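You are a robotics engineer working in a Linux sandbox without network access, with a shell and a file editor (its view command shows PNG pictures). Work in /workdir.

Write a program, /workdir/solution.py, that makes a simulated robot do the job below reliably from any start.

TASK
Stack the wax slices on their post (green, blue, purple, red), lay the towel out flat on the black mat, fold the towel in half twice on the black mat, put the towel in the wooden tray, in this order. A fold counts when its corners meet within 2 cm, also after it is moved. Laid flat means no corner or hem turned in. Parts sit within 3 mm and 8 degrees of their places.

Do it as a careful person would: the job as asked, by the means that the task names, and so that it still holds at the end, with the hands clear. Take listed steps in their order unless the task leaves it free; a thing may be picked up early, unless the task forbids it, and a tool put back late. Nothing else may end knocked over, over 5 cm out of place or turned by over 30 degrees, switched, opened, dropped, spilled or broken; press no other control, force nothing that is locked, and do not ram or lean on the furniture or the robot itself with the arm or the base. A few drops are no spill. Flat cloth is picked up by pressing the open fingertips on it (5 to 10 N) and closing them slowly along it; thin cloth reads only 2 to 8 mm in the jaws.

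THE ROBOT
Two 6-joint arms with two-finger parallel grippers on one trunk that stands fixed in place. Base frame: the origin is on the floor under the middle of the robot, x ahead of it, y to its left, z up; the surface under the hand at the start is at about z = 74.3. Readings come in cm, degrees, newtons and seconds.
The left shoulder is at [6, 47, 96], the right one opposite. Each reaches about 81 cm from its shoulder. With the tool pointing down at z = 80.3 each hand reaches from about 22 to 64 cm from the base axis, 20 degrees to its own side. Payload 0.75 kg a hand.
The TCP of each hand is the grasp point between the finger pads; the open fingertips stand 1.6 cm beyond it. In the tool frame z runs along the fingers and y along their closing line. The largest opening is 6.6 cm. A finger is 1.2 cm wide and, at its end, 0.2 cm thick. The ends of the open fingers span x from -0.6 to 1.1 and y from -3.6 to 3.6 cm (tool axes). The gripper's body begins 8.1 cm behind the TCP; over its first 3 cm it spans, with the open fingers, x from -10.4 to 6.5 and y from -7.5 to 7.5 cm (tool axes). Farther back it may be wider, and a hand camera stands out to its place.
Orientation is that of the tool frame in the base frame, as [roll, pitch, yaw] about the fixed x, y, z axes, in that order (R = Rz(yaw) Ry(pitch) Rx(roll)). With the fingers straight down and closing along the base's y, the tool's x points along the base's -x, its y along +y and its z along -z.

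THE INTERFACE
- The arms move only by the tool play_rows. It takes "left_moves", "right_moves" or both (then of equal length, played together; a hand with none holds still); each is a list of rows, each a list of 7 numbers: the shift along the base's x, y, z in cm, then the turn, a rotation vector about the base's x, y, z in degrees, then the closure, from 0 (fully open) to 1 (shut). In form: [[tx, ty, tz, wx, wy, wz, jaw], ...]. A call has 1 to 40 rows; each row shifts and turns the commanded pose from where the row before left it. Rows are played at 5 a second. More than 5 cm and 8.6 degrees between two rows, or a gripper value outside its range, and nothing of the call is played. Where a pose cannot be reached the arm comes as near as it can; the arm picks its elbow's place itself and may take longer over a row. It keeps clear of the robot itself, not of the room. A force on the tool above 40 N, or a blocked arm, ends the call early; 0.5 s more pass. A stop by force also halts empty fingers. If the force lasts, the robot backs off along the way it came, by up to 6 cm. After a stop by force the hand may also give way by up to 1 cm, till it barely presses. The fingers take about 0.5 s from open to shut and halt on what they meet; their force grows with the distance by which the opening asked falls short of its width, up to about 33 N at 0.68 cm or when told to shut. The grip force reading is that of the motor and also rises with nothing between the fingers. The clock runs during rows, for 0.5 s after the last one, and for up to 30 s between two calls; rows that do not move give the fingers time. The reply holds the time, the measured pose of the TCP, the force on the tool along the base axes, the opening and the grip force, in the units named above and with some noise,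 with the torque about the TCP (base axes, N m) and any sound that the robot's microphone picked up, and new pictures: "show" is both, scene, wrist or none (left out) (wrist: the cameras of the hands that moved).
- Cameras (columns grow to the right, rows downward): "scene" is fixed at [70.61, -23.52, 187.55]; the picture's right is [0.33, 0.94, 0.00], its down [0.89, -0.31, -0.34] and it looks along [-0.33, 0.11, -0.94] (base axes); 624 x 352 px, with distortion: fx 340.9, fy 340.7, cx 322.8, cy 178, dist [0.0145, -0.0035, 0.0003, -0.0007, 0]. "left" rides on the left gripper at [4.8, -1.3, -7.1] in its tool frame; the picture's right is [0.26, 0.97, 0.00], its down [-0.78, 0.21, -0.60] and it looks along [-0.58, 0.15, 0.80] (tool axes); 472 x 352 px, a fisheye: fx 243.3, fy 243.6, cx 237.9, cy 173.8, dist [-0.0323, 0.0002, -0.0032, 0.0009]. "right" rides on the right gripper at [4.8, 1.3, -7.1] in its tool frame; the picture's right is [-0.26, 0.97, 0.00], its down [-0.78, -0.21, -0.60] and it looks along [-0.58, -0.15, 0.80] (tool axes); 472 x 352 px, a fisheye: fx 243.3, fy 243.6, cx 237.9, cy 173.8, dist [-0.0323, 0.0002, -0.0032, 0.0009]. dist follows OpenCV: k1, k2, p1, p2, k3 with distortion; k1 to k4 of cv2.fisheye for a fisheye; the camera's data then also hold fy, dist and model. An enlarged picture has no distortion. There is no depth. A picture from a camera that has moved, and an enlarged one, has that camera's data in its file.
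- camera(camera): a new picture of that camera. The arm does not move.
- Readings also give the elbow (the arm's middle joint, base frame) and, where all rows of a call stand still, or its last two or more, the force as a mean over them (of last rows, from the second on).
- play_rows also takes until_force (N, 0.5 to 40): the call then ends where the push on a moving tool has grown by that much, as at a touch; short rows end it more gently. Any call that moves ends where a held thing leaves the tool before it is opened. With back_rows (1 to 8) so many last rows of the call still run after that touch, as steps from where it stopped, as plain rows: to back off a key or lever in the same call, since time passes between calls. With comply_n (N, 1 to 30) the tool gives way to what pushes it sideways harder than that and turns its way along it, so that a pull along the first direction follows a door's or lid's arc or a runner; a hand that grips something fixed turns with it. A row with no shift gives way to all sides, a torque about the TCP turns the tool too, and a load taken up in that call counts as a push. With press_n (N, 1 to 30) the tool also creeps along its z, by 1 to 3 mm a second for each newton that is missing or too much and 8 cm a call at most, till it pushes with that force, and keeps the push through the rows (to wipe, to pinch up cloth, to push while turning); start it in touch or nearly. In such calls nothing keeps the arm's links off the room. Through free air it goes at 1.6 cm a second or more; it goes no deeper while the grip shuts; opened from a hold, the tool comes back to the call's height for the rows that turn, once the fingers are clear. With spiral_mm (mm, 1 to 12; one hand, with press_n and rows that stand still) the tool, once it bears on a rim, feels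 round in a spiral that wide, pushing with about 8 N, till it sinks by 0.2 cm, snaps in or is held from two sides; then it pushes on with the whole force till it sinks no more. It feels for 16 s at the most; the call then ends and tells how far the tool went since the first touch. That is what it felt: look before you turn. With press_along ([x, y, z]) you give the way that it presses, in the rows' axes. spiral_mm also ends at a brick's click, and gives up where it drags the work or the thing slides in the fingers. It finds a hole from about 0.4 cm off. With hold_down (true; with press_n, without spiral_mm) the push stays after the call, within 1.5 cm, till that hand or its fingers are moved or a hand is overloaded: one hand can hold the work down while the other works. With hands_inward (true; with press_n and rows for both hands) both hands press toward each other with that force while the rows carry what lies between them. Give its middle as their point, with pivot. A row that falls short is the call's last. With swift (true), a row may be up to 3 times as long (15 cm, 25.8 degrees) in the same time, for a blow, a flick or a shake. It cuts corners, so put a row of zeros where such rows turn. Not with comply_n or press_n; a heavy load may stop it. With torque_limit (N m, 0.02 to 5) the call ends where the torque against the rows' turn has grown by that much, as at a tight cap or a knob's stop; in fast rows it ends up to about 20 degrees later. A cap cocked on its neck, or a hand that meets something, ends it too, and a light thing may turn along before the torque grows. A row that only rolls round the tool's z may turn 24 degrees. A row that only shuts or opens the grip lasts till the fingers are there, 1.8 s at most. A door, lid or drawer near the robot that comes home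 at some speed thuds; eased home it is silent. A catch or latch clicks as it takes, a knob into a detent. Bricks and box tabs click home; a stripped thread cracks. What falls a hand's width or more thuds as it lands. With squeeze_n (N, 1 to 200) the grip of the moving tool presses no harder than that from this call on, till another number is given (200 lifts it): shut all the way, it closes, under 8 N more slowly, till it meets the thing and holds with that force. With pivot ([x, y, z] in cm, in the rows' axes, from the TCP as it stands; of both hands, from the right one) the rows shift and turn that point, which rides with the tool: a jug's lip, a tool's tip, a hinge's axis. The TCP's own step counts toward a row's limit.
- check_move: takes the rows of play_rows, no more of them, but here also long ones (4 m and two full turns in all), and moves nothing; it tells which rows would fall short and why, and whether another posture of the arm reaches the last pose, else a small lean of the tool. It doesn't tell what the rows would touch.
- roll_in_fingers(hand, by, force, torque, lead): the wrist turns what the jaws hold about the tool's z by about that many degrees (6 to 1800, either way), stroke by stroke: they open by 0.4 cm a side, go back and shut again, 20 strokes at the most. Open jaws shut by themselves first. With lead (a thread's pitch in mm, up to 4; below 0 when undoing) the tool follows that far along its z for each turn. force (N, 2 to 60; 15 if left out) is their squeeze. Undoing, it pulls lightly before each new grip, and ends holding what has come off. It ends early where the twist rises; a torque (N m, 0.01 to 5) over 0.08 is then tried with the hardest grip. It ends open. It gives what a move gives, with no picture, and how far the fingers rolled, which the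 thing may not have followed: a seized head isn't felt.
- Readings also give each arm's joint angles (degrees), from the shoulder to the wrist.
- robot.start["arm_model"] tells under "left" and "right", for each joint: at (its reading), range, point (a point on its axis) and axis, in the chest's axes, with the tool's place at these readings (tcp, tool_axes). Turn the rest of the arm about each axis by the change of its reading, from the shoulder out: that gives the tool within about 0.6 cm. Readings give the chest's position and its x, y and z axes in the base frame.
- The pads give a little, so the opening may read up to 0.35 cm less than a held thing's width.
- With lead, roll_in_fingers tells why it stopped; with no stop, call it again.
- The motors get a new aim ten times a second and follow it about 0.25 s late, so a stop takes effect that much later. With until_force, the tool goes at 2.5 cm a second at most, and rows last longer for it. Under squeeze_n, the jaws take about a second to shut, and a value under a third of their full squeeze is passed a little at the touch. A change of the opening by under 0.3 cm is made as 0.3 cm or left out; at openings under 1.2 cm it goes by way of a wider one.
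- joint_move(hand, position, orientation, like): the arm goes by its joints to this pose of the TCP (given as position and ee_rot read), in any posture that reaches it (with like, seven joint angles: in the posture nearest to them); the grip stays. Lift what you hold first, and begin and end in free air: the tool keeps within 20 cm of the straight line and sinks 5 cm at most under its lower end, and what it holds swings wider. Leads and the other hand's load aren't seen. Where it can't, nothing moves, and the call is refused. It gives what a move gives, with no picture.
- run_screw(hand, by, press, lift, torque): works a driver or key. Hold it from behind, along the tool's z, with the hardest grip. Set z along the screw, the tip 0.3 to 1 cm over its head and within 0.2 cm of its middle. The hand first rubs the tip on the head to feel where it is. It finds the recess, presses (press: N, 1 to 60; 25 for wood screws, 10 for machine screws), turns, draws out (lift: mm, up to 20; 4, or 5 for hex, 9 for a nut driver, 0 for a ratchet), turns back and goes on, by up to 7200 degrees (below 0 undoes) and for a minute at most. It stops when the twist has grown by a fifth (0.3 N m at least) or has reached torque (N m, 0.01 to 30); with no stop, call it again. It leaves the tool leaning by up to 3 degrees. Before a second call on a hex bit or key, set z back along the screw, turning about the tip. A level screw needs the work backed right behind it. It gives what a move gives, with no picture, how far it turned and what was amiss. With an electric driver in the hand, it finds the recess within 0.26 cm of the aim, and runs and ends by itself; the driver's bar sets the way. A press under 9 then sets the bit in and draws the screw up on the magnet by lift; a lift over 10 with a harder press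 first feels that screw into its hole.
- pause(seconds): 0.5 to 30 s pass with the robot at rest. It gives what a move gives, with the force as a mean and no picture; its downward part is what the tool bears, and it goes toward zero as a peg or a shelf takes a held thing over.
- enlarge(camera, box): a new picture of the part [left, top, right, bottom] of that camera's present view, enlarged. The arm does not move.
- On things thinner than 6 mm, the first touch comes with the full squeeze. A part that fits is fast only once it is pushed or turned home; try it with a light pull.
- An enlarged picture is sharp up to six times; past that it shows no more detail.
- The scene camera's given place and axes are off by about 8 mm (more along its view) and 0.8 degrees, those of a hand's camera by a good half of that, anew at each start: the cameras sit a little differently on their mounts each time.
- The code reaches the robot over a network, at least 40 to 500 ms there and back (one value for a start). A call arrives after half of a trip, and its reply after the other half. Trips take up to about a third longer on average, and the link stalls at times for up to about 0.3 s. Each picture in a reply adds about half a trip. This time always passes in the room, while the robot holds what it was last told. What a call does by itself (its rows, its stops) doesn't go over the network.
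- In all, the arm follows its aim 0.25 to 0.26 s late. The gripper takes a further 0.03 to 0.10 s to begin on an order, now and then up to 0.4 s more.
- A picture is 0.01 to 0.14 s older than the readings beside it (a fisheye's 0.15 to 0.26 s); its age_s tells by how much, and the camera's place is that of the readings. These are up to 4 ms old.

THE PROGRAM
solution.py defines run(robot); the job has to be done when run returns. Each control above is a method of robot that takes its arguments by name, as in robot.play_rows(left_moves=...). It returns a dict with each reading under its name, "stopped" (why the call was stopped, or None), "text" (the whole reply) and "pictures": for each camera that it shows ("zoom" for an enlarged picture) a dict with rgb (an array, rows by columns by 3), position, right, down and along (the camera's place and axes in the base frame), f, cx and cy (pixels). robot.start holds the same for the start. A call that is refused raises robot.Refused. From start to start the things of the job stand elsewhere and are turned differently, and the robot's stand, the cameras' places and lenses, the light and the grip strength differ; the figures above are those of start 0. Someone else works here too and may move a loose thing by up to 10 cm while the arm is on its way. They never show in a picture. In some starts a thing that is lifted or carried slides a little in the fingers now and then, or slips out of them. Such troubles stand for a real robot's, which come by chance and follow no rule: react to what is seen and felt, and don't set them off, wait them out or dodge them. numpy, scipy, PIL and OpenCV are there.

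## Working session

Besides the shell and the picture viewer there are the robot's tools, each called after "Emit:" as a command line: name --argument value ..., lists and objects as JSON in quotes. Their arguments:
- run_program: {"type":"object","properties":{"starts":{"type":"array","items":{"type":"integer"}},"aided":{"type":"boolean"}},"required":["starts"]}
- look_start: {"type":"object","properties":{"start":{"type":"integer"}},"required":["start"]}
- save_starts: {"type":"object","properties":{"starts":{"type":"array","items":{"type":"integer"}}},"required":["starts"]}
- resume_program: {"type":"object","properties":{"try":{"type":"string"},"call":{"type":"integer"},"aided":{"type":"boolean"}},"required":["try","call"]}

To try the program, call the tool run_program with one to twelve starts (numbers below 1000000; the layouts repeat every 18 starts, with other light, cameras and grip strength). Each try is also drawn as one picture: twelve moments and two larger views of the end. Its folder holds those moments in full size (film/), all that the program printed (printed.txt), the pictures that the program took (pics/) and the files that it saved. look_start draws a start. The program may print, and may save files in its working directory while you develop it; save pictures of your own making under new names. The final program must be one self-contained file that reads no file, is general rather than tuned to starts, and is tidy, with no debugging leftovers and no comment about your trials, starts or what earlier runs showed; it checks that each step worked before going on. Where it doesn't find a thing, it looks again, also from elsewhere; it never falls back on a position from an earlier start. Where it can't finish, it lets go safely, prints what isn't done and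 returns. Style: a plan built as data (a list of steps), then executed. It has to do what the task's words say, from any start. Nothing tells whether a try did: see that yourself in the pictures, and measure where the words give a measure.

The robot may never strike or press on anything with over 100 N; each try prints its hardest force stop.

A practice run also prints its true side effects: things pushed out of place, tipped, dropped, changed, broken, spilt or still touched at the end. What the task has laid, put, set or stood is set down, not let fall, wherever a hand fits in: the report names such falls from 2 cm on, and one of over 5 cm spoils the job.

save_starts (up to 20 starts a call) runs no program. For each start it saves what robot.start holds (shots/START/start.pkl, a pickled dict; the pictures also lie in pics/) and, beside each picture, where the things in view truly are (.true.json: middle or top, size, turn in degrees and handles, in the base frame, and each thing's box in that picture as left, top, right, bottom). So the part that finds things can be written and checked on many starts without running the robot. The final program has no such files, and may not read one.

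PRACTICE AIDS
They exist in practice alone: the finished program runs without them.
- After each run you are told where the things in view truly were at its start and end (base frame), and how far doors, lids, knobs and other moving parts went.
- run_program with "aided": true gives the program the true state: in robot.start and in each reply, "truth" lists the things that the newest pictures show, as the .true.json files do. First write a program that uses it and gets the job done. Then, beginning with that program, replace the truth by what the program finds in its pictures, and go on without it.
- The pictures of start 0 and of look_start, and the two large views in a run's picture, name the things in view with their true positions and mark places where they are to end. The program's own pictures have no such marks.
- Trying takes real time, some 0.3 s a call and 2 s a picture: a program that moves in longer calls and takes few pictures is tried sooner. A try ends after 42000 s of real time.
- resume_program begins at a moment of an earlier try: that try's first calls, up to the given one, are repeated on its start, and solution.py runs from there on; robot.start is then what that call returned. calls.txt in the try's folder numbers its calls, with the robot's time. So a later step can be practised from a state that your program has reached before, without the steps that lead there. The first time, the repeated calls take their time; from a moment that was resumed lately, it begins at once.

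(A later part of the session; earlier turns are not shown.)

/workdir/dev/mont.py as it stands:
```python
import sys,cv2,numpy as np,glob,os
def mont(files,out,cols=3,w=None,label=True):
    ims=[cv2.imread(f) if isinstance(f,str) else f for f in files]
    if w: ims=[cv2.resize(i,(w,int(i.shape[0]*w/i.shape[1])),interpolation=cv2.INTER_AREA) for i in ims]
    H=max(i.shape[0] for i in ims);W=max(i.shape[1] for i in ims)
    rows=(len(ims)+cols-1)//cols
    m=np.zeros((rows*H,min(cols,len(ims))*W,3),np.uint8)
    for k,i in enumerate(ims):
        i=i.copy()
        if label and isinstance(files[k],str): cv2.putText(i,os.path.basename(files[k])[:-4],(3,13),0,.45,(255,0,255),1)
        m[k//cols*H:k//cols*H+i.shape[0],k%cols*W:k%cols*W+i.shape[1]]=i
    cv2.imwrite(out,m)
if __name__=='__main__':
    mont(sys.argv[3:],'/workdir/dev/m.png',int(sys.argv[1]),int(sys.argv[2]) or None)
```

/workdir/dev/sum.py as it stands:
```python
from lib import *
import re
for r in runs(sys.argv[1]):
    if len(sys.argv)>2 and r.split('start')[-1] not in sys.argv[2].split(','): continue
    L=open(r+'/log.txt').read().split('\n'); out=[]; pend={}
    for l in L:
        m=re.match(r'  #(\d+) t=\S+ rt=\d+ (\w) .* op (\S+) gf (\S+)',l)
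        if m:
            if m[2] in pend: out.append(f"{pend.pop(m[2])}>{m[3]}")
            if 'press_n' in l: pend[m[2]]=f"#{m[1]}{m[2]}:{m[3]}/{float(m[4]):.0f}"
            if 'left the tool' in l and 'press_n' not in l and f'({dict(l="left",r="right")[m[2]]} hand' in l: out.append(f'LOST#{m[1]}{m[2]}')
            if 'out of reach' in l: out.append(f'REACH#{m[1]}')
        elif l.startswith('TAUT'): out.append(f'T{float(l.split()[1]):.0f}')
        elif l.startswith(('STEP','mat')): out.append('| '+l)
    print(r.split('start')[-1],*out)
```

Emit:
run_program --starts '[0,1,2,3,4,6,7,8,9,11,13,16]' --aided true

```text
start 0: the program ran to its end; ended at 239 s after 135 calls; force stops 0; side effects: none; picture: runs/010_start0/film.png
truly, at the start (base frame, cm): stepped ring post middle [26.9, 22.3, 78.7], turned 158.0 degrees; wax ring slice middle [36.7, 22.1, 74.6], turned -35.0 degrees; wax ring slice middle [36.1, 31.9, 74.6], turned -65.0 degrees; wax ring slice middle [40.1, 39.3, 74.6], turned 171.0 degrees; wax ring slice middle [28.0, 38.2, 74.6], turned -97.0 degrees; towel middle [58.0, 34.2, 76.0], its own corners [[52.7, 45.3, 78.3], [48.8, 29.0, 79.6], [64.9, 23.2, 78.2], [69.0, 41.7, 74.7]], 38% lying open; black mat top [48.5, -5.0, 74.3], turned -90.0 degrees; wooden tray top [48.5, -46.0, 74.5], turned -98.0 degrees; washing tub middle [58.2, 34.2, 76.5], turned -101.0 degrees
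truly, at the end (base frame, cm): stepped ring post middle [26.9, 22.3, 78.7], turned 158.0 degrees; wax ring slice middle [36.7, 22.1, 74.6], turned -35.0 degrees; wax ring slice middle [36.1, 31.9, 74.6], turned -65.0 degrees; wax ring slice middle [40.1, 39.3, 74.6], turned 171.0 degrees; wax ring slice middle [28.0, 38.2, 74.6], turned -97.0 degrees; towel middle [49.2, -45.3, 75.9], its own corners [[59.9, -38.6, 74.8], [58.6, -39.5, 75.4], [59.4, -42.2, 76.1], [56.4, -40.1, 76.4]], 28% lying open; black mat top [48.5, -5.0, 74.3], turned -90.0 degrees; wooden tray top [48.5, -46.0, 74.5], turned -98.0 degrees; wooden tray middle [48.5, -46.0, 75.2], turned -98.0 degrees; red tape gun middle [44.9, 78.5, 76.9], turned 10.0 degrees

start 1: the program ran to its end; ended at 212 s after 128 calls; force stops 0; side effects: none; picture: runs/010_start1/film.png
truly, at the start (base frame, cm): stepped ring post middle [40.6, 28.2, 78.7], turned 93.0 degrees; wax ring slice middle [38.7, 52.4, 74.6], turned 159.0 degrees; wax ring slice middle [34.0, 38.8, 74.6], turned -140.0 degrees; wax ring slice middle [35.9, 46.5, 74.6], turned 55.0 degrees; wax ring slice middle [42.6, 42.0, 74.6], turned 164.0 degrees; towel middle [65.2, 38.6, 76.0], its own corners [[54.7, 45.0, 78.3], [60.4, 29.2, 79.6], [77.0, 33.1, 78.2], [70.4, 50.8, 74.7]], 38% lying open; black mat top [53.5, 0.0, 74.3], turned -90.0 degrees; wooden tray top [47.7, -40.9, 74.5], turned -100.0 degrees
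truly, at the end (base frame, cm): stepped ring post middle [40.6, 28.2, 78.7], turned 93.0 degrees; wax ring slice middle [38.7, 52.4, 74.6], turned 159.0 degrees; wax ring slice middle [34.0, 38.8, 74.6], turned -140.0 degrees; wax ring slice middle [35.9, 46.5, 74.6], turned 55.0 degrees; wax ring slice middle [42.6, 42.0, 74.6], turned 164.0 degrees; towel middle [42.6, 1.0, 75.5], its own corners [[36.9, 9.1, 75.1], [41.2, 14.8, 74.6], [32.6, -1.0, 74.6], [39.8, 11.8, 75.7]], 31% lying open; black mat top [53.5, 0.0, 74.3], turned -90.0 degrees; wooden tray top [47.7, -40.9, 74.5], turned -100.0 degrees; wooden tray middle [47.7, -40.9, 75.2], turned -100.0 degrees; red tape gun middle [49.9, 83.5, 76.9], turned 10.0 degrees

start 2: the program ran to its end; ended at 286 s after 158 calls; force stops 0; side effects: none; picture: runs/010_start2/film.png
truly, at the start (base frame, cm): stepped ring post middle [38.9, 26.3, 78.7], turned 0.0 degrees; wax ring slice middle [45.3, 42.4, 74.6], turned 171.0 degrees; wax ring slice middle [39.1, 48.8, 74.6], turned 129.0 degrees; wax ring slice middle [30.4, 25.7, 74.6], turned -126.0 degrees; wax ring slice middle [39.8, 34.8, 74.6], turned 164.0 degrees; towel middle [62.5, 30.8, 76.0], its own corners [[55.5, 40.9, 78.3], [54.2, 24.2, 79.6], [70.9, 20.9, 78.2], [72.3, 39.8, 74.7]], 38% lying open; black mat top [53.5, -5.0, 74.3], turned -90.0 degrees; wooden tray top [50.4, -45.8, 74.5], turned -95.0 degrees
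truly, at the end (base frame, cm): stepped ring post middle [38.9, 26.3, 78.7], turned 0.0 degrees; wax ring slice middle [45.3, 42.4, 74.6], turned 171.0 degrees; wax ring slice middle [39.1, 48.8, 74.6], turned 129.0 degrees; wax ring slice middle [30.4, 25.7, 74.6], turned -126.0 degrees; wax ring slice middle [39.8, 34.8, 74.6], turned 164.0 degrees; towel middle [52.6, -44.4, 75.8], its own corners [[62.1, -37.8, 75.5], [62.5, -38.3, 74.8], [58.4, -36.7, 76.1], [62.0, -39.3, 76.0]], 28% lying open; black mat top [53.5, -5.0, 74.3], turned -90.0 degrees; wooden tray top [50.4, -45.8, 74.5], turned -95.0 degrees; wooden tray middle [50.4, -45.8, 75.2], turned -95.0 degrees; red tape gun middle [49.9, 78.5, 76.9], turned 10.0 degrees

start 3: the program ran to its end; ended at 244 s after 151 calls; force stops 0; side effects: none; picture: runs/010_start3/film.png
truly, at the start (base frame, cm): stepped ring post middle [32.0, 20.3, 78.7], turned -123.0 degrees; wax ring slice middle [38.8, 35.0, 74.6], turned -143.0 degrees; wax ring slice middle [27.4, 40.8, 74.6], turned -116.0 degrees; wax ring slice middle [30.6, 34.8, 74.6], turned -62.0 degrees; wax ring slice middle [34.6, 29.0, 74.6], turned 113.0 degrees; towel middle [55.2, 28.1, 76.0], its own corners [[49.0, 38.8, 78.3], [46.4, 22.2, 79.6], [62.8, 17.6, 78.2], [65.6, 36.4, 74.7]], 38% lying open; black mat top [48.5, -10.0, 74.3], turned -90.0 degrees; wooden tray top [40.7, -48.4, 74.5], turned -76.0 degrees; washing tub middle [55.4, 28.1, 76.5], turned -97.0 degrees
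truly, at the end (base frame, cm): stepped ring post middle [32.0, 20.3, 78.7], turned -123.0 degrees; wax ring slice middle [38.8, 35.0, 74.6], turned -143.0 degrees; wax ring slice middle [27.4, 40.8, 74.6], turned -116.0 degrees; wax ring slice middle [30.6, 34.8, 74.6], turned -62.0 degrees; wax ring slice middle [34.6, 29.0, 74.6], turned 113.0 degrees; towel middle [41.3, -47.2, 75.7], its own corners [[48.1, -36.3, 74.8], [47.6, -36.4, 76.1], [46.8, -39.2, 76.2], [44.0, -40.6, 77.5]], 29% lying open; black mat top [48.5, -10.0, 74.3], turned -90.0 degrees; wooden tray top [40.7, -48.4, 74.5], turned -76.0 degrees; wooden tray middle [40.7, -48.4, 75.2], turned -76.0 degrees; red tape gun middle [44.9, 73.5, 76.9], turned 10.0 degrees

start 4: the program ran to its end; ended at 252 s after 151 calls; force stops 0; side effects: none; picture: runs/010_start4/film.png
truly, at the start (base frame, cm): stepped ring post middle [40.0, 40.4, 78.7], turned -20.0 degrees; wax ring slice middle [43.8, 26.2, 74.6], turned 172.0 degrees; wax ring slice middle [38.8, 30.9, 74.6], turned 81.0 degrees; wax ring slice middle [45.0, 51.4, 74.6], turned 156.0 degrees; wax ring slice middle [36.3, 51.6, 74.6], turned -17.0 degrees; towel middle [61.9, 37.8, 76.0], its own corners [[57.5, 49.3, 78.3], [52.3, 33.4, 79.6], [67.8, 26.2, 78.2], [73.5, 44.3, 74.7]], 38% lying open; black mat top [53.5, 0.0, 74.3], turned -90.0 degrees; wooden tray top [46.9, -40.7, 74.5], turned -82.0 degrees; washing tub middle [62.1, 37.8, 76.5], turned -106.0 degrees
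truly, at the end (base frame, cm): stepped ring post middle [40.0, 40.4, 78.7], turned -20.0 degrees; wax ring slice middle [43.8, 26.2, 74.6], turned 172.0 degrees; wax ring slice middle [38.8, 30.9, 74.6], turned 81.0 degrees; wax ring slice middle [45.0, 51.4, 74.6], turned 156.0 degrees; wax ring slice middle [36.3, 51.6, 74.6], turned -17.0 degrees; towel middle [49.1, -39.2, 76.1], its own corners [[56.8, -29.6, 75.1], [51.8, -34.2, 74.8], [46.1, -31.4, 74.8], [56.5, -33.6, 75.9]], 30% lying open; black mat top [53.5, 0.0, 74.3], turned -90.0 degrees; wooden tray top [46.9, -40.7, 74.5], turned -82.0 degrees; wooden tray middle [46.9, -40.7, 75.2], turned -82.0 degrees; red tape gun middle [49.9, 83.5, 76.9], turned 10.0 degrees

start 6: the program ran to its end; ended at 203 s after 117 calls; force stops 0; side effects: none; picture: runs/010_start6/film.png
truly, at the start (base frame, cm): stepped ring post middle [34.8, 27.1, 78.7], turned -86.0 degrees; wax ring slice middle [38.7, 43.4, 74.6], turned 118.0 degrees; wax ring slice middle [30.4, 45.9, 74.6], turned -50.0 degrees; wax ring slice middle [38.3, 37.3, 74.6], turned 42.0 degrees; wax ring slice middle [26.5, 22.1, 74.6], turned 29.0 degrees; towel middle [54.8, 32.9, 76.0], its own corners [[47.0, 42.4, 78.3], [47.1, 25.6, 79.6], [64.0, 23.7, 78.2], [63.8, 42.7, 74.7]], 38% lying open; black mat top [48.5, -5.0, 74.3], turned -90.0 degrees; wooden tray top [46.3, -43.2, 74.5], turned -86.0 degrees; washing tub middle [55.0, 32.9, 76.5], turned -88.0 degrees
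truly, at the end (base frame, cm): stepped ring post middle [34.8, 27.1, 78.7], turned -86.0 degrees; wax ring slice middle [38.7, 43.4, 74.6], turned 118.0 degrees; wax ring slice middle [30.4, 45.9, 74.6], turned -50.0 degrees; wax ring slice middle [38.3, 37.3, 74.6], turned 42.0 degrees; wax ring slice middle [26.5, 22.1, 74.6], turned 29.0 degrees; towel middle [47.4, -41.2, 75.9], its own corners [[49.0, -32.2, 77.3], [56.4, -33.4, 74.9], [55.7, -36.1, 75.7], [54.5, -36.0, 76.6]], 29% lying open; black mat top [48.5, -5.0, 74.3], turned -90.0 degrees; wooden tray top [46.3, -43.2, 74.5], turned -86.0 degrees; wooden tray middle [46.3, -43.2, 75.2], turned -86.0 degrees; red tape gun middle [44.9, 78.5, 76.9], turned 10.0 degrees

start 7: the program ran to its end; ended at 155 s after 94 calls; force stops 0; side effects: none; picture: runs/010_start7/film.png
truly, at the start (base frame, cm): stepped ring post middle [28.7, 19.0, 78.7], turned -78.0 degrees; wax ring slice middle [34.4, 41.5, 74.6], turned 149.0 degrees; wax ring slice middle [37.3, 30.6, 74.6], turned -170.0 degrees; wax ring slice middle [31.5, 33.7, 74.6], turned -9.0 degrees; wax ring slice middle [39.8, 22.0, 74.6], turned -68.0 degrees; towel middle [56.2, 27.8, 76.0], its own corners [[50.4, 38.6, 78.3], [47.3, 22.1, 79.6], [63.6, 17.0, 78.2], [66.9, 35.7, 74.7]], 38% lying open; black mat top [48.5, -10.0, 74.3], turned -90.0 degrees; wooden tray top [53.3, -49.6, 74.5], turned -71.0 degrees; washing tub middle [56.4, 27.8, 76.5], turned -99.0 degrees; red tape gun middle [44.9, 73.5, 76.9], turned 10.0 degrees
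truly, at the end (base frame, cm): stepped ring post middle [28.7, 19.0, 78.7], turned -78.0 degrees; wax ring slice middle [34.4, 41.5, 74.6], turned 149.0 degrees; wax ring slice middle [37.3, 30.6, 74.6], turned -170.0 degrees; wax ring slice middle [31.5, 33.7, 74.6], turned -9.0 degrees; wax ring slice middle [39.8, 22.0, 74.6], turned -68.0 degrees; towel middle [49.5, -7.1, 74.6], its own corners [[31.5, 7.8, 74.6], [31.5, -20.3, 74.6], [66.0, -21.2, 74.9], [65.6, 6.3, 74.6]], 99% lying open; black mat top [48.5, -10.0, 74.3], turned -90.0 degrees; wooden tray top [53.3, -49.6, 74.5], turned -71.0 degrees; red tape gun middle [44.9, 73.5, 76.9], turned 10.0 degrees; wooden tray middle [53.3, -49.6, 75.2], turned -71.0 degrees

start 8: the program ran to its end; ended at 188 s after 118 calls; force stops 0; side effects: none; picture: runs/010_start8/film.png
truly, at the start (base frame, cm): stepped ring post middle [34.1, 28.8, 78.7], turned -85.0 degrees; wax ring slice middle [28.9, 42.5, 74.6], turned 179.0 degrees; wax ring slice middle [38.4, 51.4, 74.6], turned 84.0 degrees; wax ring slice middle [34.7, 40.7, 74.6], turned -142.0 degrees; wax ring slice middle [30.6, 50.2, 74.6], turned 107.0 degrees; towel middle [54.2, 36.4, 76.0], its own corners [[45.7, 45.3, 78.3], [47.1, 28.6, 79.6], [64.2, 28.0, 78.2], [62.4, 46.9, 74.7]], 38% lying open; black mat top [48.5, 0.0, 74.3], turned -90.0 degrees; wooden tray top [43.8, -38.3, 74.5], turned -90.0 degrees; washing tub middle [54.4, 36.4, 76.5], turned -83.0 degrees
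truly, at the end (base frame, cm): stepped ring post middle [34.1, 28.8, 78.7], turned -85.0 degrees; wax ring slice middle [28.9, 42.5, 74.6], turned 179.0 degrees; wax ring slice middle [38.4, 51.4, 74.6], turned 84.0 degrees; wax ring slice middle [34.7, 40.7, 74.6], turned -142.0 degrees; wax ring slice middle [30.6, 50.2, 74.6], turned 107.0 degrees; towel middle [51.1, -38.3, 76.5], its own corners [[66.8, -33.8, 74.3], [52.4, -31.2, 74.9], [42.6, -28.5, 74.8], [61.3, -46.3, 77.1]], 35% lying open; black mat top [48.5, 0.0, 74.3], turned -90.0 degrees; wooden tray top [43.8, -38.3, 74.5], turned -90.0 degrees; wooden tray middle [43.8, -38.3, 75.2], turned -90.0 degrees; red tape gun middle [44.9, 83.5, 76.9], turned 10.0 degrees; washing tub middle [54.5, 40.4, 76.5], turned -88.0 degrees

start 9: the program ran to its end; ended at 259 s after 159 calls; force stops 0; side effects: none; picture: runs/010_start9/film.png
truly, at the start (base frame, cm): stepped ring post middle [30.8, 18.9, 78.7], turned -132.0 degrees; wax ring slice middle [38.1, 30.1, 74.6], turned -156.0 degrees; wax ring slice middle [30.9, 28.8, 74.6], turned 58.0 degrees; wax ring slice middle [34.5, 39.4, 74.6], turned 14.0 degrees; wax ring slice middle [27.7, 34.8, 74.6], turned 117.0 degrees; towel middle [55.3, 30.0, 76.0], its own corners [[49.2, 40.7, 78.3], [46.4, 24.2, 79.6], [62.8, 19.4, 78.2], [65.8, 38.1, 74.7]], 38% lying open; black mat top [48.5, -10.0, 74.3], turned -90.0 degrees; wooden tray top [46.7, -50.5, 74.5], turned -104.0 degrees; washing tub middle [55.5, 30.0, 76.5], turned -98.0 degrees
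truly, at the end (base frame, cm): stepped ring post middle [30.8, 18.9, 78.7], turned -132.0 degrees; wax ring slice middle [38.1, 30.1, 74.6], turned -156.0 degrees; wax ring slice middle [30.9, 28.8, 74.6], turned 58.0 degrees; wax ring slice middle [34.5, 39.4, 74.6], turned 14.0 degrees; wax ring slice middle [27.7, 34.8, 74.6], turned 117.0 degrees; towel middle [53.1, -47.9, 77.0], its own corners [[60.1, -39.7, 77.1], [56.8, -39.0, 75.5], [62.5, -44.5, 77.3], [50.9, -40.7, 77.5]], 24% lying open; black mat top [48.5, -10.0, 74.3], turned -90.0 degrees; wooden tray top [46.7, -50.5, 74.5], turned -104.0 degrees; wooden tray middle [46.7, -50.5, 75.2], turned -104.0 degrees; red tape gun middle [44.9, 73.5, 76.9], turned 10.0 degrees

start 11: the program ran to its end; ended at 216 s after 134 calls; force stops 0; side effects: none; picture: runs/010_start11/film.png
truly, at the start (base frame, cm): stepped ring post middle [45.0, 28.4, 78.7], turned -83.0 degrees; wax ring slice middle [49.3, 47.6, 74.6], turned 131.0 degrees; wax ring slice middle [41.1, 38.4, 74.6], turned 164.0 degrees; wax ring slice middle [38.9, 48.8, 74.6], turned 139.0 degrees; wax ring slice middle [46.8, 40.9, 74.6], turned -125.0 degrees; towel middle [67.8, 37.3, 76.0], its own corners [[59.1, 45.9, 78.3], [60.8, 29.3, 79.6], [77.9, 29.1, 78.2], [75.7, 47.9, 74.7]], 38% lying open; black mat top [58.5, 0.0, 74.3], turned -90.0 degrees; wooden tray top [56.5, -41.0, 74.5], turned -77.0 degrees
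truly, at the end (base frame, cm): stepped ring post middle [45.0, 28.4, 78.7], turned -83.0 degrees; wax ring slice middle [49.3, 47.6, 74.6], turned 131.0 degrees; wax ring slice middle [41.1, 38.4, 74.6], turned 164.0 degrees; wax ring slice middle [38.9, 48.8, 74.6], turned 139.0 degrees; wax ring slice middle [46.8, 40.9, 74.6], turned -125.0 degrees; towel middle [55.9, -40.1, 76.8], its own corners [[62.9, -30.9, 74.8], [63.1, -36.1, 74.8], [48.8, -32.7, 74.8], [64.9, -36.9, 74.8]], 24% lying open; black mat top [58.5, 0.0, 74.3], turned -90.0 degrees; wooden tray top [56.5, -41.0, 74.5], turned -77.0 degrees; wooden tray middle [56.5, -41.0, 75.2], turned -77.0 degrees; red tape gun middle [54.9, 83.5, 76.9], turned 10.0 degrees

start 13: the program ran to its end; ended at 256 s after 143 calls; force stops 0; side effects: none; picture: runs/010_start13/film.png
truly, at the start (base frame, cm): stepped ring post middle [32.4, 34.6, 78.7], turned -72.0 degrees; wax ring slice middle [27.8, 25.7, 74.6], turned 138.0 degrees; wax ring slice middle [40.7, 46.0, 74.6], turned 146.0 degrees; wax ring slice middle [41.9, 52.5, 74.6], turned -12.0 degrees; wax ring slice middle [26.1, 51.6, 74.6], turned -177.0 degrees; towel middle [60.7, 38.4, 76.0], its own corners [[57.9, 50.4, 78.3], [50.5, 35.3, 79.6], [64.9, 26.1, 78.2], [73.0, 43.2, 74.7]], 38% lying open; black mat top [48.5, 0.0, 74.3], turned -90.0 degrees; wooden tray top [42.2, -40.5, 74.5], turned -115.0 degrees; washing tub middle [60.8, 38.3, 76.5], turned -114.0 degrees
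truly, at the end (base frame, cm): stepped ring post middle [32.4, 34.6, 78.7], turned -72.0 degrees; wax ring slice middle [27.8, 25.7, 74.6], turned 138.0 degrees; wax ring slice middle [40.7, 46.0, 74.6], turned 146.0 degrees; wax ring slice middle [41.9, 52.5, 74.6], turned -12.0 degrees; towel middle [42.9, -0.9, 74.6], its own corners [[57.8, 17.4, 74.9], [30.5, 17.7, 74.6], [29.3, -18.3, 74.6], [57.1, -18.2, 75.0]], 100% lying open; black mat top [48.5, 0.0, 74.3], turned -90.0 degrees; wooden tray top [42.2, -40.5, 74.5], turned -115.0 degrees; washing tub middle [60.3, 38.4, 76.5], turned -115.0 degrees; wooden tray middle [42.2, -40.5, 75.2], turned -115.0 degrees
the towel does not lie flat

start 16: the program ran to its end; ended at 215 s after 136 calls; force stops 0; side effects: none; picture: runs/010_start16/film.png
truly, at the start (base frame, cm): stepped ring post middle [35.2, 14.2, 78.7], turned -106.0 degrees; wax ring slice middle [30.7, 31.7, 74.6], turned 166.0 degrees; wax ring slice middle [37.5, 30.2, 74.6], turned -95.0 degrees; wax ring slice middle [36.8, 23.6, 74.6], turned 153.0 degrees; wax ring slice middle [29.4, 23.0, 74.6], turned -16.0 degrees; towel middle [62.5, 21.3, 76.0], its own corners [[54.7, 30.8, 78.3], [54.8, 14.1, 79.6], [71.7, 12.2, 78.2], [71.5, 31.1, 74.7]], 38% lying open; black mat top [48.5, -15.0, 74.3], turned -90.0 degrees; wooden tray top [41.0, -54.2, 74.5], turned -84.0 degrees; washing tub middle [62.7, 21.3, 76.5], turned -88.0 degrees
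truly, at the end (base frame, cm): stepped ring post middle [35.2, 14.2, 78.7], turned -106.0 degrees; wax ring slice middle [30.7, 31.7, 74.6], turned 166.0 degrees; wax ring slice middle [37.5, 30.2, 74.6], turned -95.0 degrees; wax ring slice middle [36.8, 23.6, 74.6], turned 153.0 degrees; wax ring slice middle [29.4, 23.0, 74.6], turned -16.0 degrees; towel middle [42.5, -54.0, 75.7], its own corners [[50.4, -46.4, 74.8], [50.8, -44.1, 74.8], [49.1, -45.3, 76.0], [47.0, -47.3, 76.6]], 30% lying open; black mat top [48.5, -15.0, 74.3], turned -90.0 degrees; wooden tray top [41.0, -54.2, 74.5], turned -84.0 degrees; wooden tray middle [41.0, -54.2, 75.2], turned -84.0 degrees; red tape gun middle [44.9, 68.5, 76.9], turned 10.0 degrees; white carton back bottom flap middle [34.9, 94.6, 75.1], turned to 0.0 degrees (shut 90.0, open 0.0)
truly, parts that move: white carton right bottom flap turns from 90 (shut) to 0 (open) degrees: -0 at the start, -0 to -0 on the way, -0 at the end; white carton back bottom flap turns from 90 (shut) to 0 (open) degrees: 0 at the start, 0 to 0 on the way, 0 at the end; white carton right wall turns from 90 (shut) to 0 (open) degrees: 2 at the start, 2 to 2 on the way, 2 at the end
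```

```bash
cd /workdir; cat dev/f1.py; cat dev/lib.py; cat dev/show.py; cat dev/dbg.py; python3 dev/sum.py 10
```

```text
from lib import *
for r in runs(9):
    V=[v for v in records(r,'view') if 'look_at_mat' in v['by']]
    for v in V:
        t=v['truth']['towel']; c=np.array(t['own_corners']); o=towel_in(v['view'],(15,-45),(85,35),CLOTH_TOP)
        if t['lies_open']>.9: 
            e=[min((k.place-p[:2] for k in o.corners),key=length) for p in c[np.argsort(c[:,0]//45*100+c[:,1])]]
            print(r.split('start')[-1],v['n'],'flat',t['lies_open'],t['top_z'],o.box.size,round(o.area),np.array([k.neatness for k in o.corners]),np.round(e,1).tolist())
        if v['by'][1]=='run':
            a,b=sorted([(0,1),(3,2)],key=lambda p:c[p[0],1]); d=lambda p:(c[p[0]]-c[p[1]])*np.sign(c[p[0],2]-c[p[1],2]+.01)
            print(r.split('start')[-1],v['n'],'   fold',d(a),d(b),o.box.size,t['top_z'], c.tolist() if o.box.size[0]<20 else '')
import glob,pickle,sys,os
for _f in sorted(glob.glob('/workdir/src/*.py')): exec(compile(open(_f).read(),_f,'exec'))
from mont import mont
np.set_printoptions(precision=2,suppress=True,linewidth=170)
def records(run,kind):
    out=[]
    with open(run+'/rec.pkl','rb') as f:
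        while True:
            try: r=pickle.load(f)
            except Exception: break
            if r['kind']!=kind: continue
            if kind=='view':
                v=View.__new__(View); v.__dict__=r['view']; v.rgb=np.ascontiguousarray(cv2.imdecode(v.rgb,1)[...,::-1]); r['view']=v
                if r['pose']: r['pose']=Pose(**r['pose'])
            out.append(r)
    return out
def runs(n): return sorted(glob.glob(f'/workdir/runs/{int(n):03d}_*'),key=lambda s:int(''.join(c for c in s.split('start')[-1].split('_')[0] if c.isdigit()) or 0))
def tag(img,text):
    img=np.ascontiguousarray(img[...,::-1]); cv2.putText(img,text,(3,20),0,.7,(255,0,255),2); return img
from lib import *
# show.py batch starts(all|a,b) views(a,b|a-b|fn:name[:index]) cols width
R=runs(sys.argv[1])
if sys.argv[2]!='all': R=[r for r in R if r.split('start')[-1] in sys.argv[2].split(',')]
F=[]
for r in R:
    V=records(r,'view');S=[]
    for t in sys.argv[3].split(','):
        if t.startswith('fn:'):
            p=t.split(':');W=[v for v in V if p[1] in v['by'] or p[1]==(v['arm'] or 'scene')]
            S+=W if len(p)<3 else W[int(p[2]):][:1]
        elif '-' in t[1:]: a,b=map(int,t.split('-'));S+=[v for v in V if a<=v['n']<=b]
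        elif int(t)<0: S+=V[int(t):][:1]
        else: S+=[v for v in V if v['n']==int(t)]
    w=int(sys.argv[5])
    for v in S:
        im=v['view'].rgb;s=min(w/im.shape[1],(w*float(sys.argv[6]) if len(sys.argv)>6 else 1e9)/im.shape[0])
        F.append(tag(cv2.resize(im,None,fx=s,fy=s,interpolation=cv2.INTER_AREA),f"{r.split('start')[-1]}:{v['n']}"))
mont(F,'/workdir/dev/m.png',int(sys.argv[4]))


import time, builtins, pickle
np.set_printoptions(precision=2, suppress=True, linewidth=200)
_log=open('log.txt','w'); _t0=time.time(); _rec=open('rec.pkl','wb'); _n=[0]; TRUTH={}
def print(*a,**k):
    builtins.print(*a,**k,file=_log,flush=True)
class Spy:
    def __init__(s,robot): s._r=robot; s.start=robot.start; s.Refused=robot.Refused; s.calls=0; s.note(robot.start)
    def note(s,r):
        rings=[o for o in r.get('truth') or [] if 'slice' in o['name']]
        if rings: TRUTH['rings']=rings
        for o in r.get('truth') or []: TRUTH[o['name']]=o
    def __getattr__(s,name):
        def call(**k):
            r=getattr(s._r,name)(**k); s.calls+=1; s.note(r); return r
        return call
_play=Rig.play
def play(self,commands,**o):
    before={a.name:(a.command.__dict__,a.reading.__dict__) for a in commands}
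    s=_play(self,commands,**o); r=self.reply
    extra=[l for l in r['text'].split('\n') if not l.startswith(('left_','right_','chest','time_s','left joints','right joints','stops so far'))]
    for a,p in commands.items():
        print(f"  #{self.robot.calls} t={r['time_s']} rt={time.time()-_t0:.0f} {a.name[0]} n={len(p)} at {a.pose.place} f={a.pose.facing:.0f} l={math.degrees(math.acos(min(1,-a.pose.axes[2,2]))):.0f} err {a.reading.change_from(p[-1])} F {a.force} op {a.reading.opening} gf {r[a.name+'_gripper_force']}",o or '',extra or '')
        pickle.dump(dict(kind='move',arm=a.name,before=before[a.name],cmds=[q.__dict__ for q in p],read=a.reading.__dict__,opts=o,stopped=s,force=a.force,q=r[a.name+'_joint angles']),_rec)
    save_state(self)
    return s
_st=open('state.pkl','wb')
def save_state(rig):
    if not _st.tell():
        s=dict(rig.robot.start); s['pictures']={k:dict(p,rgb=np.zeros(np.shape(p['rgb']),np.uint8)) for k,p in s['pictures'].items()}; pickle.dump(s,_st)
    m=getattr(rig,'mat',None)
    pickle.dump(dict(call=rig.robot.calls,scene_error=rig.scene_error,mat=m and (m.middle,m.yaw),extra=getattr(rig,'extra',None),
        arms={a.name:dict(joint_errors=a.joint_errors,camera_error=a.camera_error,command=a.command.__dict__) for a in rig.arms}),_st); _st.flush()
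Rig.play=play
_look=Rig.look
def look(self,arm=None,at=None):
    v=_look(self,arm,at); _n[0]+=1
    d=dict(v.__dict__); d['rgb']=cv2.imencode('.png',v.rgb[...,::-1])[1]
    t=TRUTH.get('towel',{})
    print(f"  #{self.robot.calls} view {_n[0]}",arm.name if arm else 'scene',t.get('own_corners',''),t.get('lies_open',''),t.get('top_z',''))
    import inspect
    pickle.dump(dict(kind='view',n=_n[0],arm=arm and arm.name,view=d,pose=arm and arm.pose.__dict__,truth=copy.deepcopy(TRUTH),by=[f.function for f in inspect.stack(0)[1:4]]),_rec); _rec.flush()
    return v
Rig.look=look
0 | mat 3 0 -10.5 10 20 #28l:0.26/33>0.26 #37r:0.42/33>0.42 T41 #54l:0.26/33>0.26 #54r:0.26/33>0.26 T35 #71l:0.22/33>0.22 #71r:0.26/33>0.26 T34 | STEP first_fold #88l:0.26/33>0.26 #88r:0.26/33>0.26 | STEP second_fold #104r:0.93/33>0.9 | STEP put_in_tray #122r:0.9/33>0.83 REACH#130 REACH#131
1 | mat 3 3 -10.5 18 20 #28l:0.37/27>0.37 #37r:0.26/27>0.26 T41 #54l:0.31/27>0.31 #54r:0.37/28>0.37 T33 #71l:0.24/28>0.24 #71r:0.29/27>0.29 T34 | STEP first_fold #88l:0.24/27>0.24 #88r:0.29/27>0.29 | STEP second_fold #104r:0.24/27>0.24 | STEP put_in_tray
2 | mat 3 0 -16 28 20 #28l:1.14/33>0.68 #37r:0.26/33>0.26 T41 #54l:0.29/33>0.29 #54r:0.0/26>0.0 #66l:0.29/33>0.29 #66r:0.18/33>0.18 T33 #83l:0.23/33>0.23 #83r:0.29/33>0.31 T34 | STEP first_fold #100l:0.0/25>0.0 #100r:0.31/33>0.29 #111l:0.23/33>0.23 #111r:0.21/33>0.21 | STEP second_fold #127r:0.44/33>0.44 | STEP put_in_tray #145r:0.73/30>0.73 REACH#153 REACH#154
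3 | mat 3 3 -16 10 35 #28l:0.95/29>0.8 #37r:0.25/30>0.25 T41 #54l:0.3/30>0.3 #54r:0.33/30>0.3 T34 #71l:0.25/30>0.25 #71r:0.3/30>0.3 T33 #88l:0.3/30>0.33 #88r:0.25/30>0.25 T34 | STEP first_fold #105l:0.3/30>0.28 #105r:0.28/30>0.28 | STEP second_fold #121r:0.7/6>0.62 | STEP put_in_tray #139r:0.8/30>0.8
4 | mat 3 0 -10.5 18 35 #28l:0.28/14>0.25 #37r:0.31/33>0.31 T41 #54l:0.25/33>0.25 #54r:0.25/32>0.25 T35 #71l:0.4/33>0.37 #71r:0.25/32>0.25 T33 #88l:0.22/33>0.22 #88r:0.22/33>0.22 T34 | STEP first_fold #105l:0.25/33>0.22 #105r:0.22/33>0.22 | STEP second_fold #121r:0.25/31>0.25 | STEP put_in_tray #139r:0.78/18>0.78 REACH#146 REACH#147
6 | mat 3 3 -10.5 28 35 #28l:0.49/16>0.45 #37r:0.29/23>0.29 T41 #54l:0.23/23>0.23 #54r:0.3/24>0.27 T35 | STEP first_fold #71l:0.26/23>0.23 #71r:0.27/23>0.27 | STEP second_fold #87r:0.4/23>0.4 | STEP put_in_tray #105r:0.92/23>0.9 REACH#110 REACH#112 REACH#113 REACH#115
7 | mat 6 0 -16 10 20 #28l:0.86/32>0.32 #37r:0.24/33>0.24 T42 #54l:0.46/6>0.43 #54r:0.22/33>0.22 T35 #77l:0.54/9>0.35 #77r:0.24/33>0.24 T25 REACH#82 REACH#82 | STEP first_fold
8 | mat 6 3 -16 18 20 #28l:0.23/33>0.23 #37r:0.23/33>0.23 T42 #54l:0.27/33>0.27 #54r:0.31/33>0.31 T33 | STEP first_fold #71l:0.23/33>0.23 #71r:0.31/33>0.27 | STEP second_fold #87r:0.27/33>0.23 | STEP put_in_tray #105r:0.43/33>0.43 REACH#111 REACH#113 REACH#114
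9 | mat 6 0 -10.5 28 20 #28l:0.26/32>0.26 #37r:0.23/32>0.23 T41 #54l:0.0/26>0.0 #54r:0.26/32>0.26 #66l:0.31/32>0.31 #66r:0.55/32>0.29 T33 #83l:0.0/25>0.0 #83r:0.31/32>0.31 #95l:0.29/32>0.26 #95r:0.42/32>0.39 T31 | STEP first_fold #112l:0.26/32>0.26 #112r:0.26/32>0.26 | STEP second_fold #128r:0.36/32>0.34 | STEP put_in_tray #146r:0.78/6>0.42 REACH#152 REACH#154 REACH#155
11 | mat 6 3 -10.5 10 35 #28l:0.25/33>0.24 #37r:0.24/33>0.24 T42 #54l:0.39/33>0.38 #54r:0.22/33>0.22 REACH#56 REACH#56 T27 REACH#58 REACH#58 REACH#59 REACH#59 REACH#60 REACH#60 REACH#63 REACH#63 #71l:0.22/33>0.22 #71r:0.22/34>0.22 T34 | STEP first_fold #88l:0.22/33>0.22 #88r:0.24/33>0.24 | STEP second_fold #104r:0.36/33>0.36 | STEP put_in_tray #122r:1.04/32>0.99
13 | mat 6 0 -16 18 35 #28l:0.25/26>0.25 #37r:0.88/26>0.42 T41 #54l:0.28/26>0.25 #54r:0.25/26>0.25 T34 #71l:0.33/26>0.3 #71r:0.25/26>0.25 T32 #88l:0.0/20>0.0 #88r:0.25/26>0.23 #100l:0.57/26>0.57 #100r:0.25/26>0.25 T28 #117l:0.25/26>0.25 #117r:0.25/26>0.25 T35 #134l:0.25/25>0.25 #134r:0.25/26>0.23 T36
16 | mat 6 3 -16 28 35 #28l:0.24/33>0.2 #37r:0.0/26>0.0 #45r:0.31/32>0.31 T41 #62l:0.24/33>0.24 #62r:0.0/26>0.0 #74l:0.24/33>0.24 #74r:0.39/33>0.39 T32 | STEP first_fold #91l:0.24/33>0.24 #91r:0.26/33>0.24 | STEP second_fold #107r:0.41/32>0.41 | STEP put_in_tray #123r:0.85/33>0.83
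```

```bash
cd /workdir; sed -i 's/runs(9)/runs(sys.argv[1])/' dev/f1.py; python3 dev/f1.py 10; python3 dev/show.py 10 all fn:look_at_mat:-1,-1 6 300 0.8
```

```text
0 27 flat 1.0 75.6 [36.76 28.61] 992 [0.73 0.6  0.67 0.71] [[0.2, 0.2], [-0.0, 0.7], [0.7, 0.5], [0.2, 1.2]]
0 34    fold [-0.  -0.   0.9] [ 0.5 -0.7  0.8] [37.14 14.67] 76.0 
0 40    fold [-0.2 -2.4  0.2] [ 0.6 -1.6  0.7] [19.09 14.13] 79.6 [[30.3, 11.2, 74.6], [30.9, 9.6, 75.3], [31.5, 10.4, 76.2], [31.3, 8.0, 76.4]]
1 22 flat 0.94 76.9 [36.15 28.19] 917 [0.79 0.76 0.6  0.48] [[0.2, -0.7], [0.5, -0.8], [0.2, -1.7], [0.8, -0.3]]
1 27 flat 1.0 75.7 [36.37 29.31] 969 [0.73 0.44 0.46 0.71] [[0.1, -0.7], [0.3, -0.3], [0.4, -0.4], [0.4, -0.9]]
1 34    fold [-1.  -0.2  0.3] [ 0.1 -1.2  0.9] [36.67 15.12] 77.0 
1 40    fold [-4.3 -5.7  0.5] [ 7.2 12.8  1.1] [23.73 17.2 ] 77.6 
1 43    fold [-4.3 -5.7  0.5] [ 7.2 12.8  1.1] [23.68 17.16] 77.6 
1 46    fold [-4.3 -5.7  0.5] [ 7.2 12.8  1.1] [23.68 17.21] 77.6 
2 25 flat 0.98 76.3 [36.17 28.34] 951 [0.76 0.68 0.28 0.53] [[-0.1, -0.3], [0.4, -0.0], [-0.5, -0.7], [0.4, -0.5]]
2 30 flat 0.99 75.9 [36.16 29.55] 959 [0.77 0.34 0.24 0.67] [[0.0, -0.6], [0.5, 0.1], [0.2, -0.7], [0.5, -0.9]]
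2 33 flat 0.99 75.3 [36.   29.31] 955 [0.69 0.7  0.47 0.67] [[-0.0, -0.6], [0.5, 0.0], [0.3, -1.0], [0.3, -0.7]]
2 33    fold [26.9  1.2  0.5] [27.4 -0.3  0.7] [36.   29.31] 75.3 
2 40    fold [0.2 0.7 0.6] [-0.1  0.3  1.5] [37.1  15.53] 76.4 
2 46    fold [-0.5 -2.3  0.5] [-0.6 -1.1  0.6] [19.34 14.82] 78.7 [[35.7, 8.3, 75.2], [36.3, 9.4, 74.6], [36.1, 5.8, 76.4], [36.6, 8.1, 75.9]]
3 22 flat 0.96 75.5 [36.83 28.31] 929 [0.8  0.68 0.47 0.4 ] [[-0.2, 0.0], [-0.1, 0.4], [-0.0, -0.4], [-0.1, -0.2]]
3 27 flat 0.98 76.2 [35.97 29.7 ] 946 [0.81 0.44 0.27 0.73] [[-0.3, 0.0], [0.1, 0.4], [0.4, 0.3], [0.0, -0.3]]
3 32 flat 0.98 76.1 [36.36 28.55] 957 [0.82 0.43 0.31 0.42] [[-0.3, 0.1], [0.2, -0.2], [-0.2, 0.1], [0.3, -0.2]]
3 39    fold [1.  0.6 1.3] [-1.6 -0.6  0.3] [36.96 14.06] 77.5 
3 45    fold [ 0.4 -2.2  0.9] [-1.7 -1.1  0.1] [19.4  14.36] 79.6 [[31.2, 11.2, 74.6], [29.5, 10.1, 74.7], [30.9, 8.2, 77.0], [31.3, 6.0, 77.9]]
4 32 flat 1.0 75.1 [36.42 29.54] 975 [0.63 0.51 0.34 0.7 ] [[0.6, -0.2], [0.2, 0.2], [0.7, 0.5], [0.2, 0.3]]
4 39    fold [-1.4  0.8  0.6] [-0.3 -0.4  2.3] [36.35 14.65] 76.9 
4 45    fold [ 5.4 13.5  1.7] [-5.2 -5.2  1. ] [26.67 16.47] 78.4 
6 22 flat 0.99 75.5 [36.81 29.03] 981 [0.74 0.48 0.49 0.56] [[-0.4, -0.6], [-0.6, 0.0], [0.7, -0.6], [-0.2, -0.2]]
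6 29    fold [-0.6  0.4  0.6] [1.3 1.1 0.1] [37.7  14.65] 76.3 
6 35    fold [ 0.7 -1.4  0.4] [-0.9 -1.1  0.1] [19.48 14.43] 79.3 [[30.0, 13.7, 74.7], [29.1, 12.6, 74.8], [29.2, 11.2, 76.1], [29.9, 9.8, 76.5]]
7 29 flat 0.99 75.7 [36.78 28.51] 969 [0.7  0.65 0.49 0.57] [[-0.4, 0.3], [-0.3, 0.8], [0.1, 0.1], [-0.4, 0.1]]
7 30 flat 0.99 75.7 [36.79 28.49] 969 [0.73 0.62 0.53 0.57] [[-0.3, 0.2], [-0.3, 0.8], [-0.0, 0.1], [-0.3, 0.2]]
7 30    fold [  0.4 -27.5   0.3] [ 0.  28.1  0. ] [36.79 28.49] 75.7 
7 31 flat 0.99 75.7 [36.71 28.5 ] 969 [0.74 0.65 0.5  0.52] [[-0.3, 0.2], [-0.3, 0.8], [0.1, 0.1], [-0.3, 0.1]]
7 31    fold [  0.4 -27.5   0.3] [ 0.  28.1  0. ] [36.71 28.5 ] 75.7 
8 22 flat 0.99 76.1 [35.9  29.73] 959 [0.81 0.35 0.58 0.76] [[0.1, -0.1], [0.1, 0.2], [-0.1, -0.1], [0.6, 0.0]]
8 29    fold [-4.   0.8  2.2] [ 7.4 -2.5  1.6] [36.55 15.45] 78.1 
8 35    fold [8.5 3.7 0.2] [ 5.5 13.6  0.5] [23.32 17.12] 78.2 
9 25 flat 0.94 76.9 [35.98 28.3 ] 923 [0.6  0.42 0.51 0.67] [[0.5, -0.2], [-0.4, 0.4], [0.2, -0.2], [-0.3, 0.8]]
9 28 flat 0.95 76.5 [36.  28.2] 938 [0.63 0.71 0.49 0.6 ] [[0.4, -0.2], [-0.4, 0.3], [0.3, -0.1], [-0.2, 0.6]]
9 33 flat 1.0 76.1 [36.91 28.32] 977 [0.63 0.27 0.67 0.62] [[0.3, -0.1], [-0.4, 0.4], [0.5, 1.3], [-0.1, 1.3]]
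9 40    fold [-1.6  0.2  1.1] [-1.2 -1.1  0.1] [36.73 14.45] 76.4 
9 46    fold [ 0.8 17.8  1. ] [-1.  -0.6  0.1] [23.29 14.63] 79.0 
11 27 flat 1.0 75.5 [36.32 29.64] 973 [0.76 0.76 0.37 0.73] [[0.3, -0.1], [0.2, 0.5], [0.8, 0.2], [0.5, 0.3]]
11 34    fold [-0.7 -0.7  1.7] [ 0.  -1.9  2.3] [37.22 14.9 ] 77.5 
11 40    fold [-5.9 -6.1  1. ] [ 4.2 13.   1.7] [25.09 15.15] 79.1 
13 35 flat 0.97 76.3 [36.04 28.54] 942 [0.71 0.49 0.73 0.72] [[0.2, -0.1], [0.4, 0.5], [0.4, 0.2], [-0.1, 0.3]]
13 40 flat 0.97 75.1 [36.27 28.5 ] 948 [0.81 0.43 0.35 0.89] [[0.3, 0.1], [0.6, 0.3], [0.5, 0.6], [0.2, 0.1]]
16 27 flat 1.0 75.8 [37.02 28.28] 976 [0.62 0.37 0.61 0.55] [[-0.6, -0.5], [-0.0, 0.0], [0.1, -0.5], [0.4, -0.1]]
16 34    fold [ 3.3 -1.2  0.4] [4.7 1.  0.3] [37.29 15.45] 76.5 
16 39    fold [ 3.  -1.2  1. ] [4.7 1.  0.3] [18.63 15.83] 78.6 [[30.2, 3.5, 74.6], [25.5, 2.5, 74.3], [26.4, 1.3, 75.2], [29.4, 0.1, 76.2]]
```

View /workdir/dev/m.png

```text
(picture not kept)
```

```bash
cd /workdir; python3 dev/show.py 10 0,1,2,4 fn:second_fold 5 380 0.75; grep -A22 "STEP second_fold" runs/010_start1/log.txt | cut -c1-220
```

```text
STEP second_fold
  #100 t=175.7 rt=1112 r n=10 at [ 42.55 -19.33  84.02] f=-4 l=16 err [-0.03 -0.05  1.03 -2.02  0.39  0.3 ] F [1.  1.1 2. ] op 4.99 gf 0.0  
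  #101 view 35 right [[38.1, 17.8, 75.5], [38.0, 19.0, 74.6], [36.5, -16.9, 74.7], [35.5, -17.1, 75.0]] 0.52 77.0
CORRECT right [ 42.64 -18.2 ] [ 42.65 -18.04]
  #102 t=177.3 rt=1117 r n=4 at [ 42.38 -17.03  76.89] f=-4 l=18 err [-0.36 -0.42 -0.29 -0.46  0.75  0.07] F [-3.9 -3.   2.2] op 4.99 gf 0.1  
  #103 t=178.3 rt=1120 r n=2 at [ 42.52 -16.81  75.26] f=-4 l=18 err [-0.22 -0.18  0.48 -0.32  0.27  0.19] F [-12.6 -10.8  17.2] op 5.06 gf 2.2  
HOLD [0.03 3.6 ]
  #104 t=180.4 rt=1133 r n=7 at [ 43.18 -14.97  75.02] f=-4 l=18 err [ 0.3  -0.71  1.02 -0.2  -0.17 -0.22] F [-10.1 -12.9  12.2] op 0.24 gf 26.9 {'press_n': 3, 'press_along': [0, 0, -1], 'squeeze_n': 30} 
  #105 t=181.6 rt=1145 r n=3 at [ 42.41 -14.45  77.99] f=-4 l=17 err [-0.48 -0.2  -0.52 -1.06  0.81  0.23] F [ 0.1 -2.5 -4.9] op 0.24 gf 26.8  
  #106 view 36 right [[38.1, 17.8, 75.5], [38.0, 19.0, 74.6], [37.0, -16.7, 75.0], [35.8, -15.8, 78.0]] 0.5 79.0
DRAG 13
  #107 t=183.8 rt=1166 r n=7 at [ 42.53 -25.79  79.45] f=-4 l=18 err [ 0.44  0.89  0.65  1.37 -0.47  0.08] F [ 7.5  3.7 -3.7] op 0.24 gf 27.0  
  #108 view 37 scene [[36.9, 9.1, 75.1], [41.2, 15.0, 74.6], [34.6, -18.9, 74.9], [35.7, -25.1, 79.8]] 0.49 80.3
  #109 t=188.5 rt=1214 r n=18 at [44.44  1.68 79.27] f=-3 l=6 err [ 0.62  0.12 -0.53 -0.11 -0.61  0.49] F [ 4.6  4.5 -1.7] op 0.24 gf 27.1  
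  #110 view 38 right [[37.0, 8.9, 75.1], [41.2, 14.8, 74.6], [32.5, -9.8, 74.6], [37.3, 3.1, 79.1]] 0.35 79.9
TARGET [44.26  8.55] None
  #111 t=190.3 rt=1231 r n=5 at [44.05  5.39 76.2 ] f=-3 l=15 err [ 0.14 -0.3  -0.4  -0.67  0.03  0.14] F [11.8 15.2 -2.3] op 0.24 gf 27.4  
  #112 t=191.3 rt=1242 r n=2 at [43.8   5.5  76.77] f=-3 l=15 err [-0.11 -0.19 -0.63 -0.56  0.22  0.25] F [ 4.3  6.4 -2.9] op 6.6 gf 0.0  
  #113 view 39 right [[37.1, 8.9, 75.2], [41.2, 14.8, 74.6], [32.2, -7.2, 74.6], [37.2, 6.1, 77.8]] 0.33 78.3
  #114 t=193.4 rt=1260 r n=6 at [44.18  8.59 84.33] f=-2 l=23 err [ 0.07 -0.09 -1.08 -0.97  0.47  0.05] F [-1.2 -2.1 -4. ] op 6.6 gf 0.0  
  #115 t=196.7 rt=1273 l n=13 at [ 28.81  60.45 101.17] f=30 l=2 err [-0.12 -0.49  1.25  0.98  1.78 -0.62] F [-2.  -0.6 -0.7] op 6.6 gf 0.1  
  #115 t=196.7 rt=1273 r n=13 at [ 29.17 -41.21 102.12] f=12 l=2 err [ 0.16  0.78  2.13  2.14 -0.15  0.15] F [5.2 1.4 2.2] op 6.6 gf 0.0  
  #116 view 40 scene [[36.9, 9.1, 75.1], [41.2, 14.8, 74.6], [32.6, -1.0, 74.6], [39.8, 11.8, 75.7]] 0.31 77.6
```

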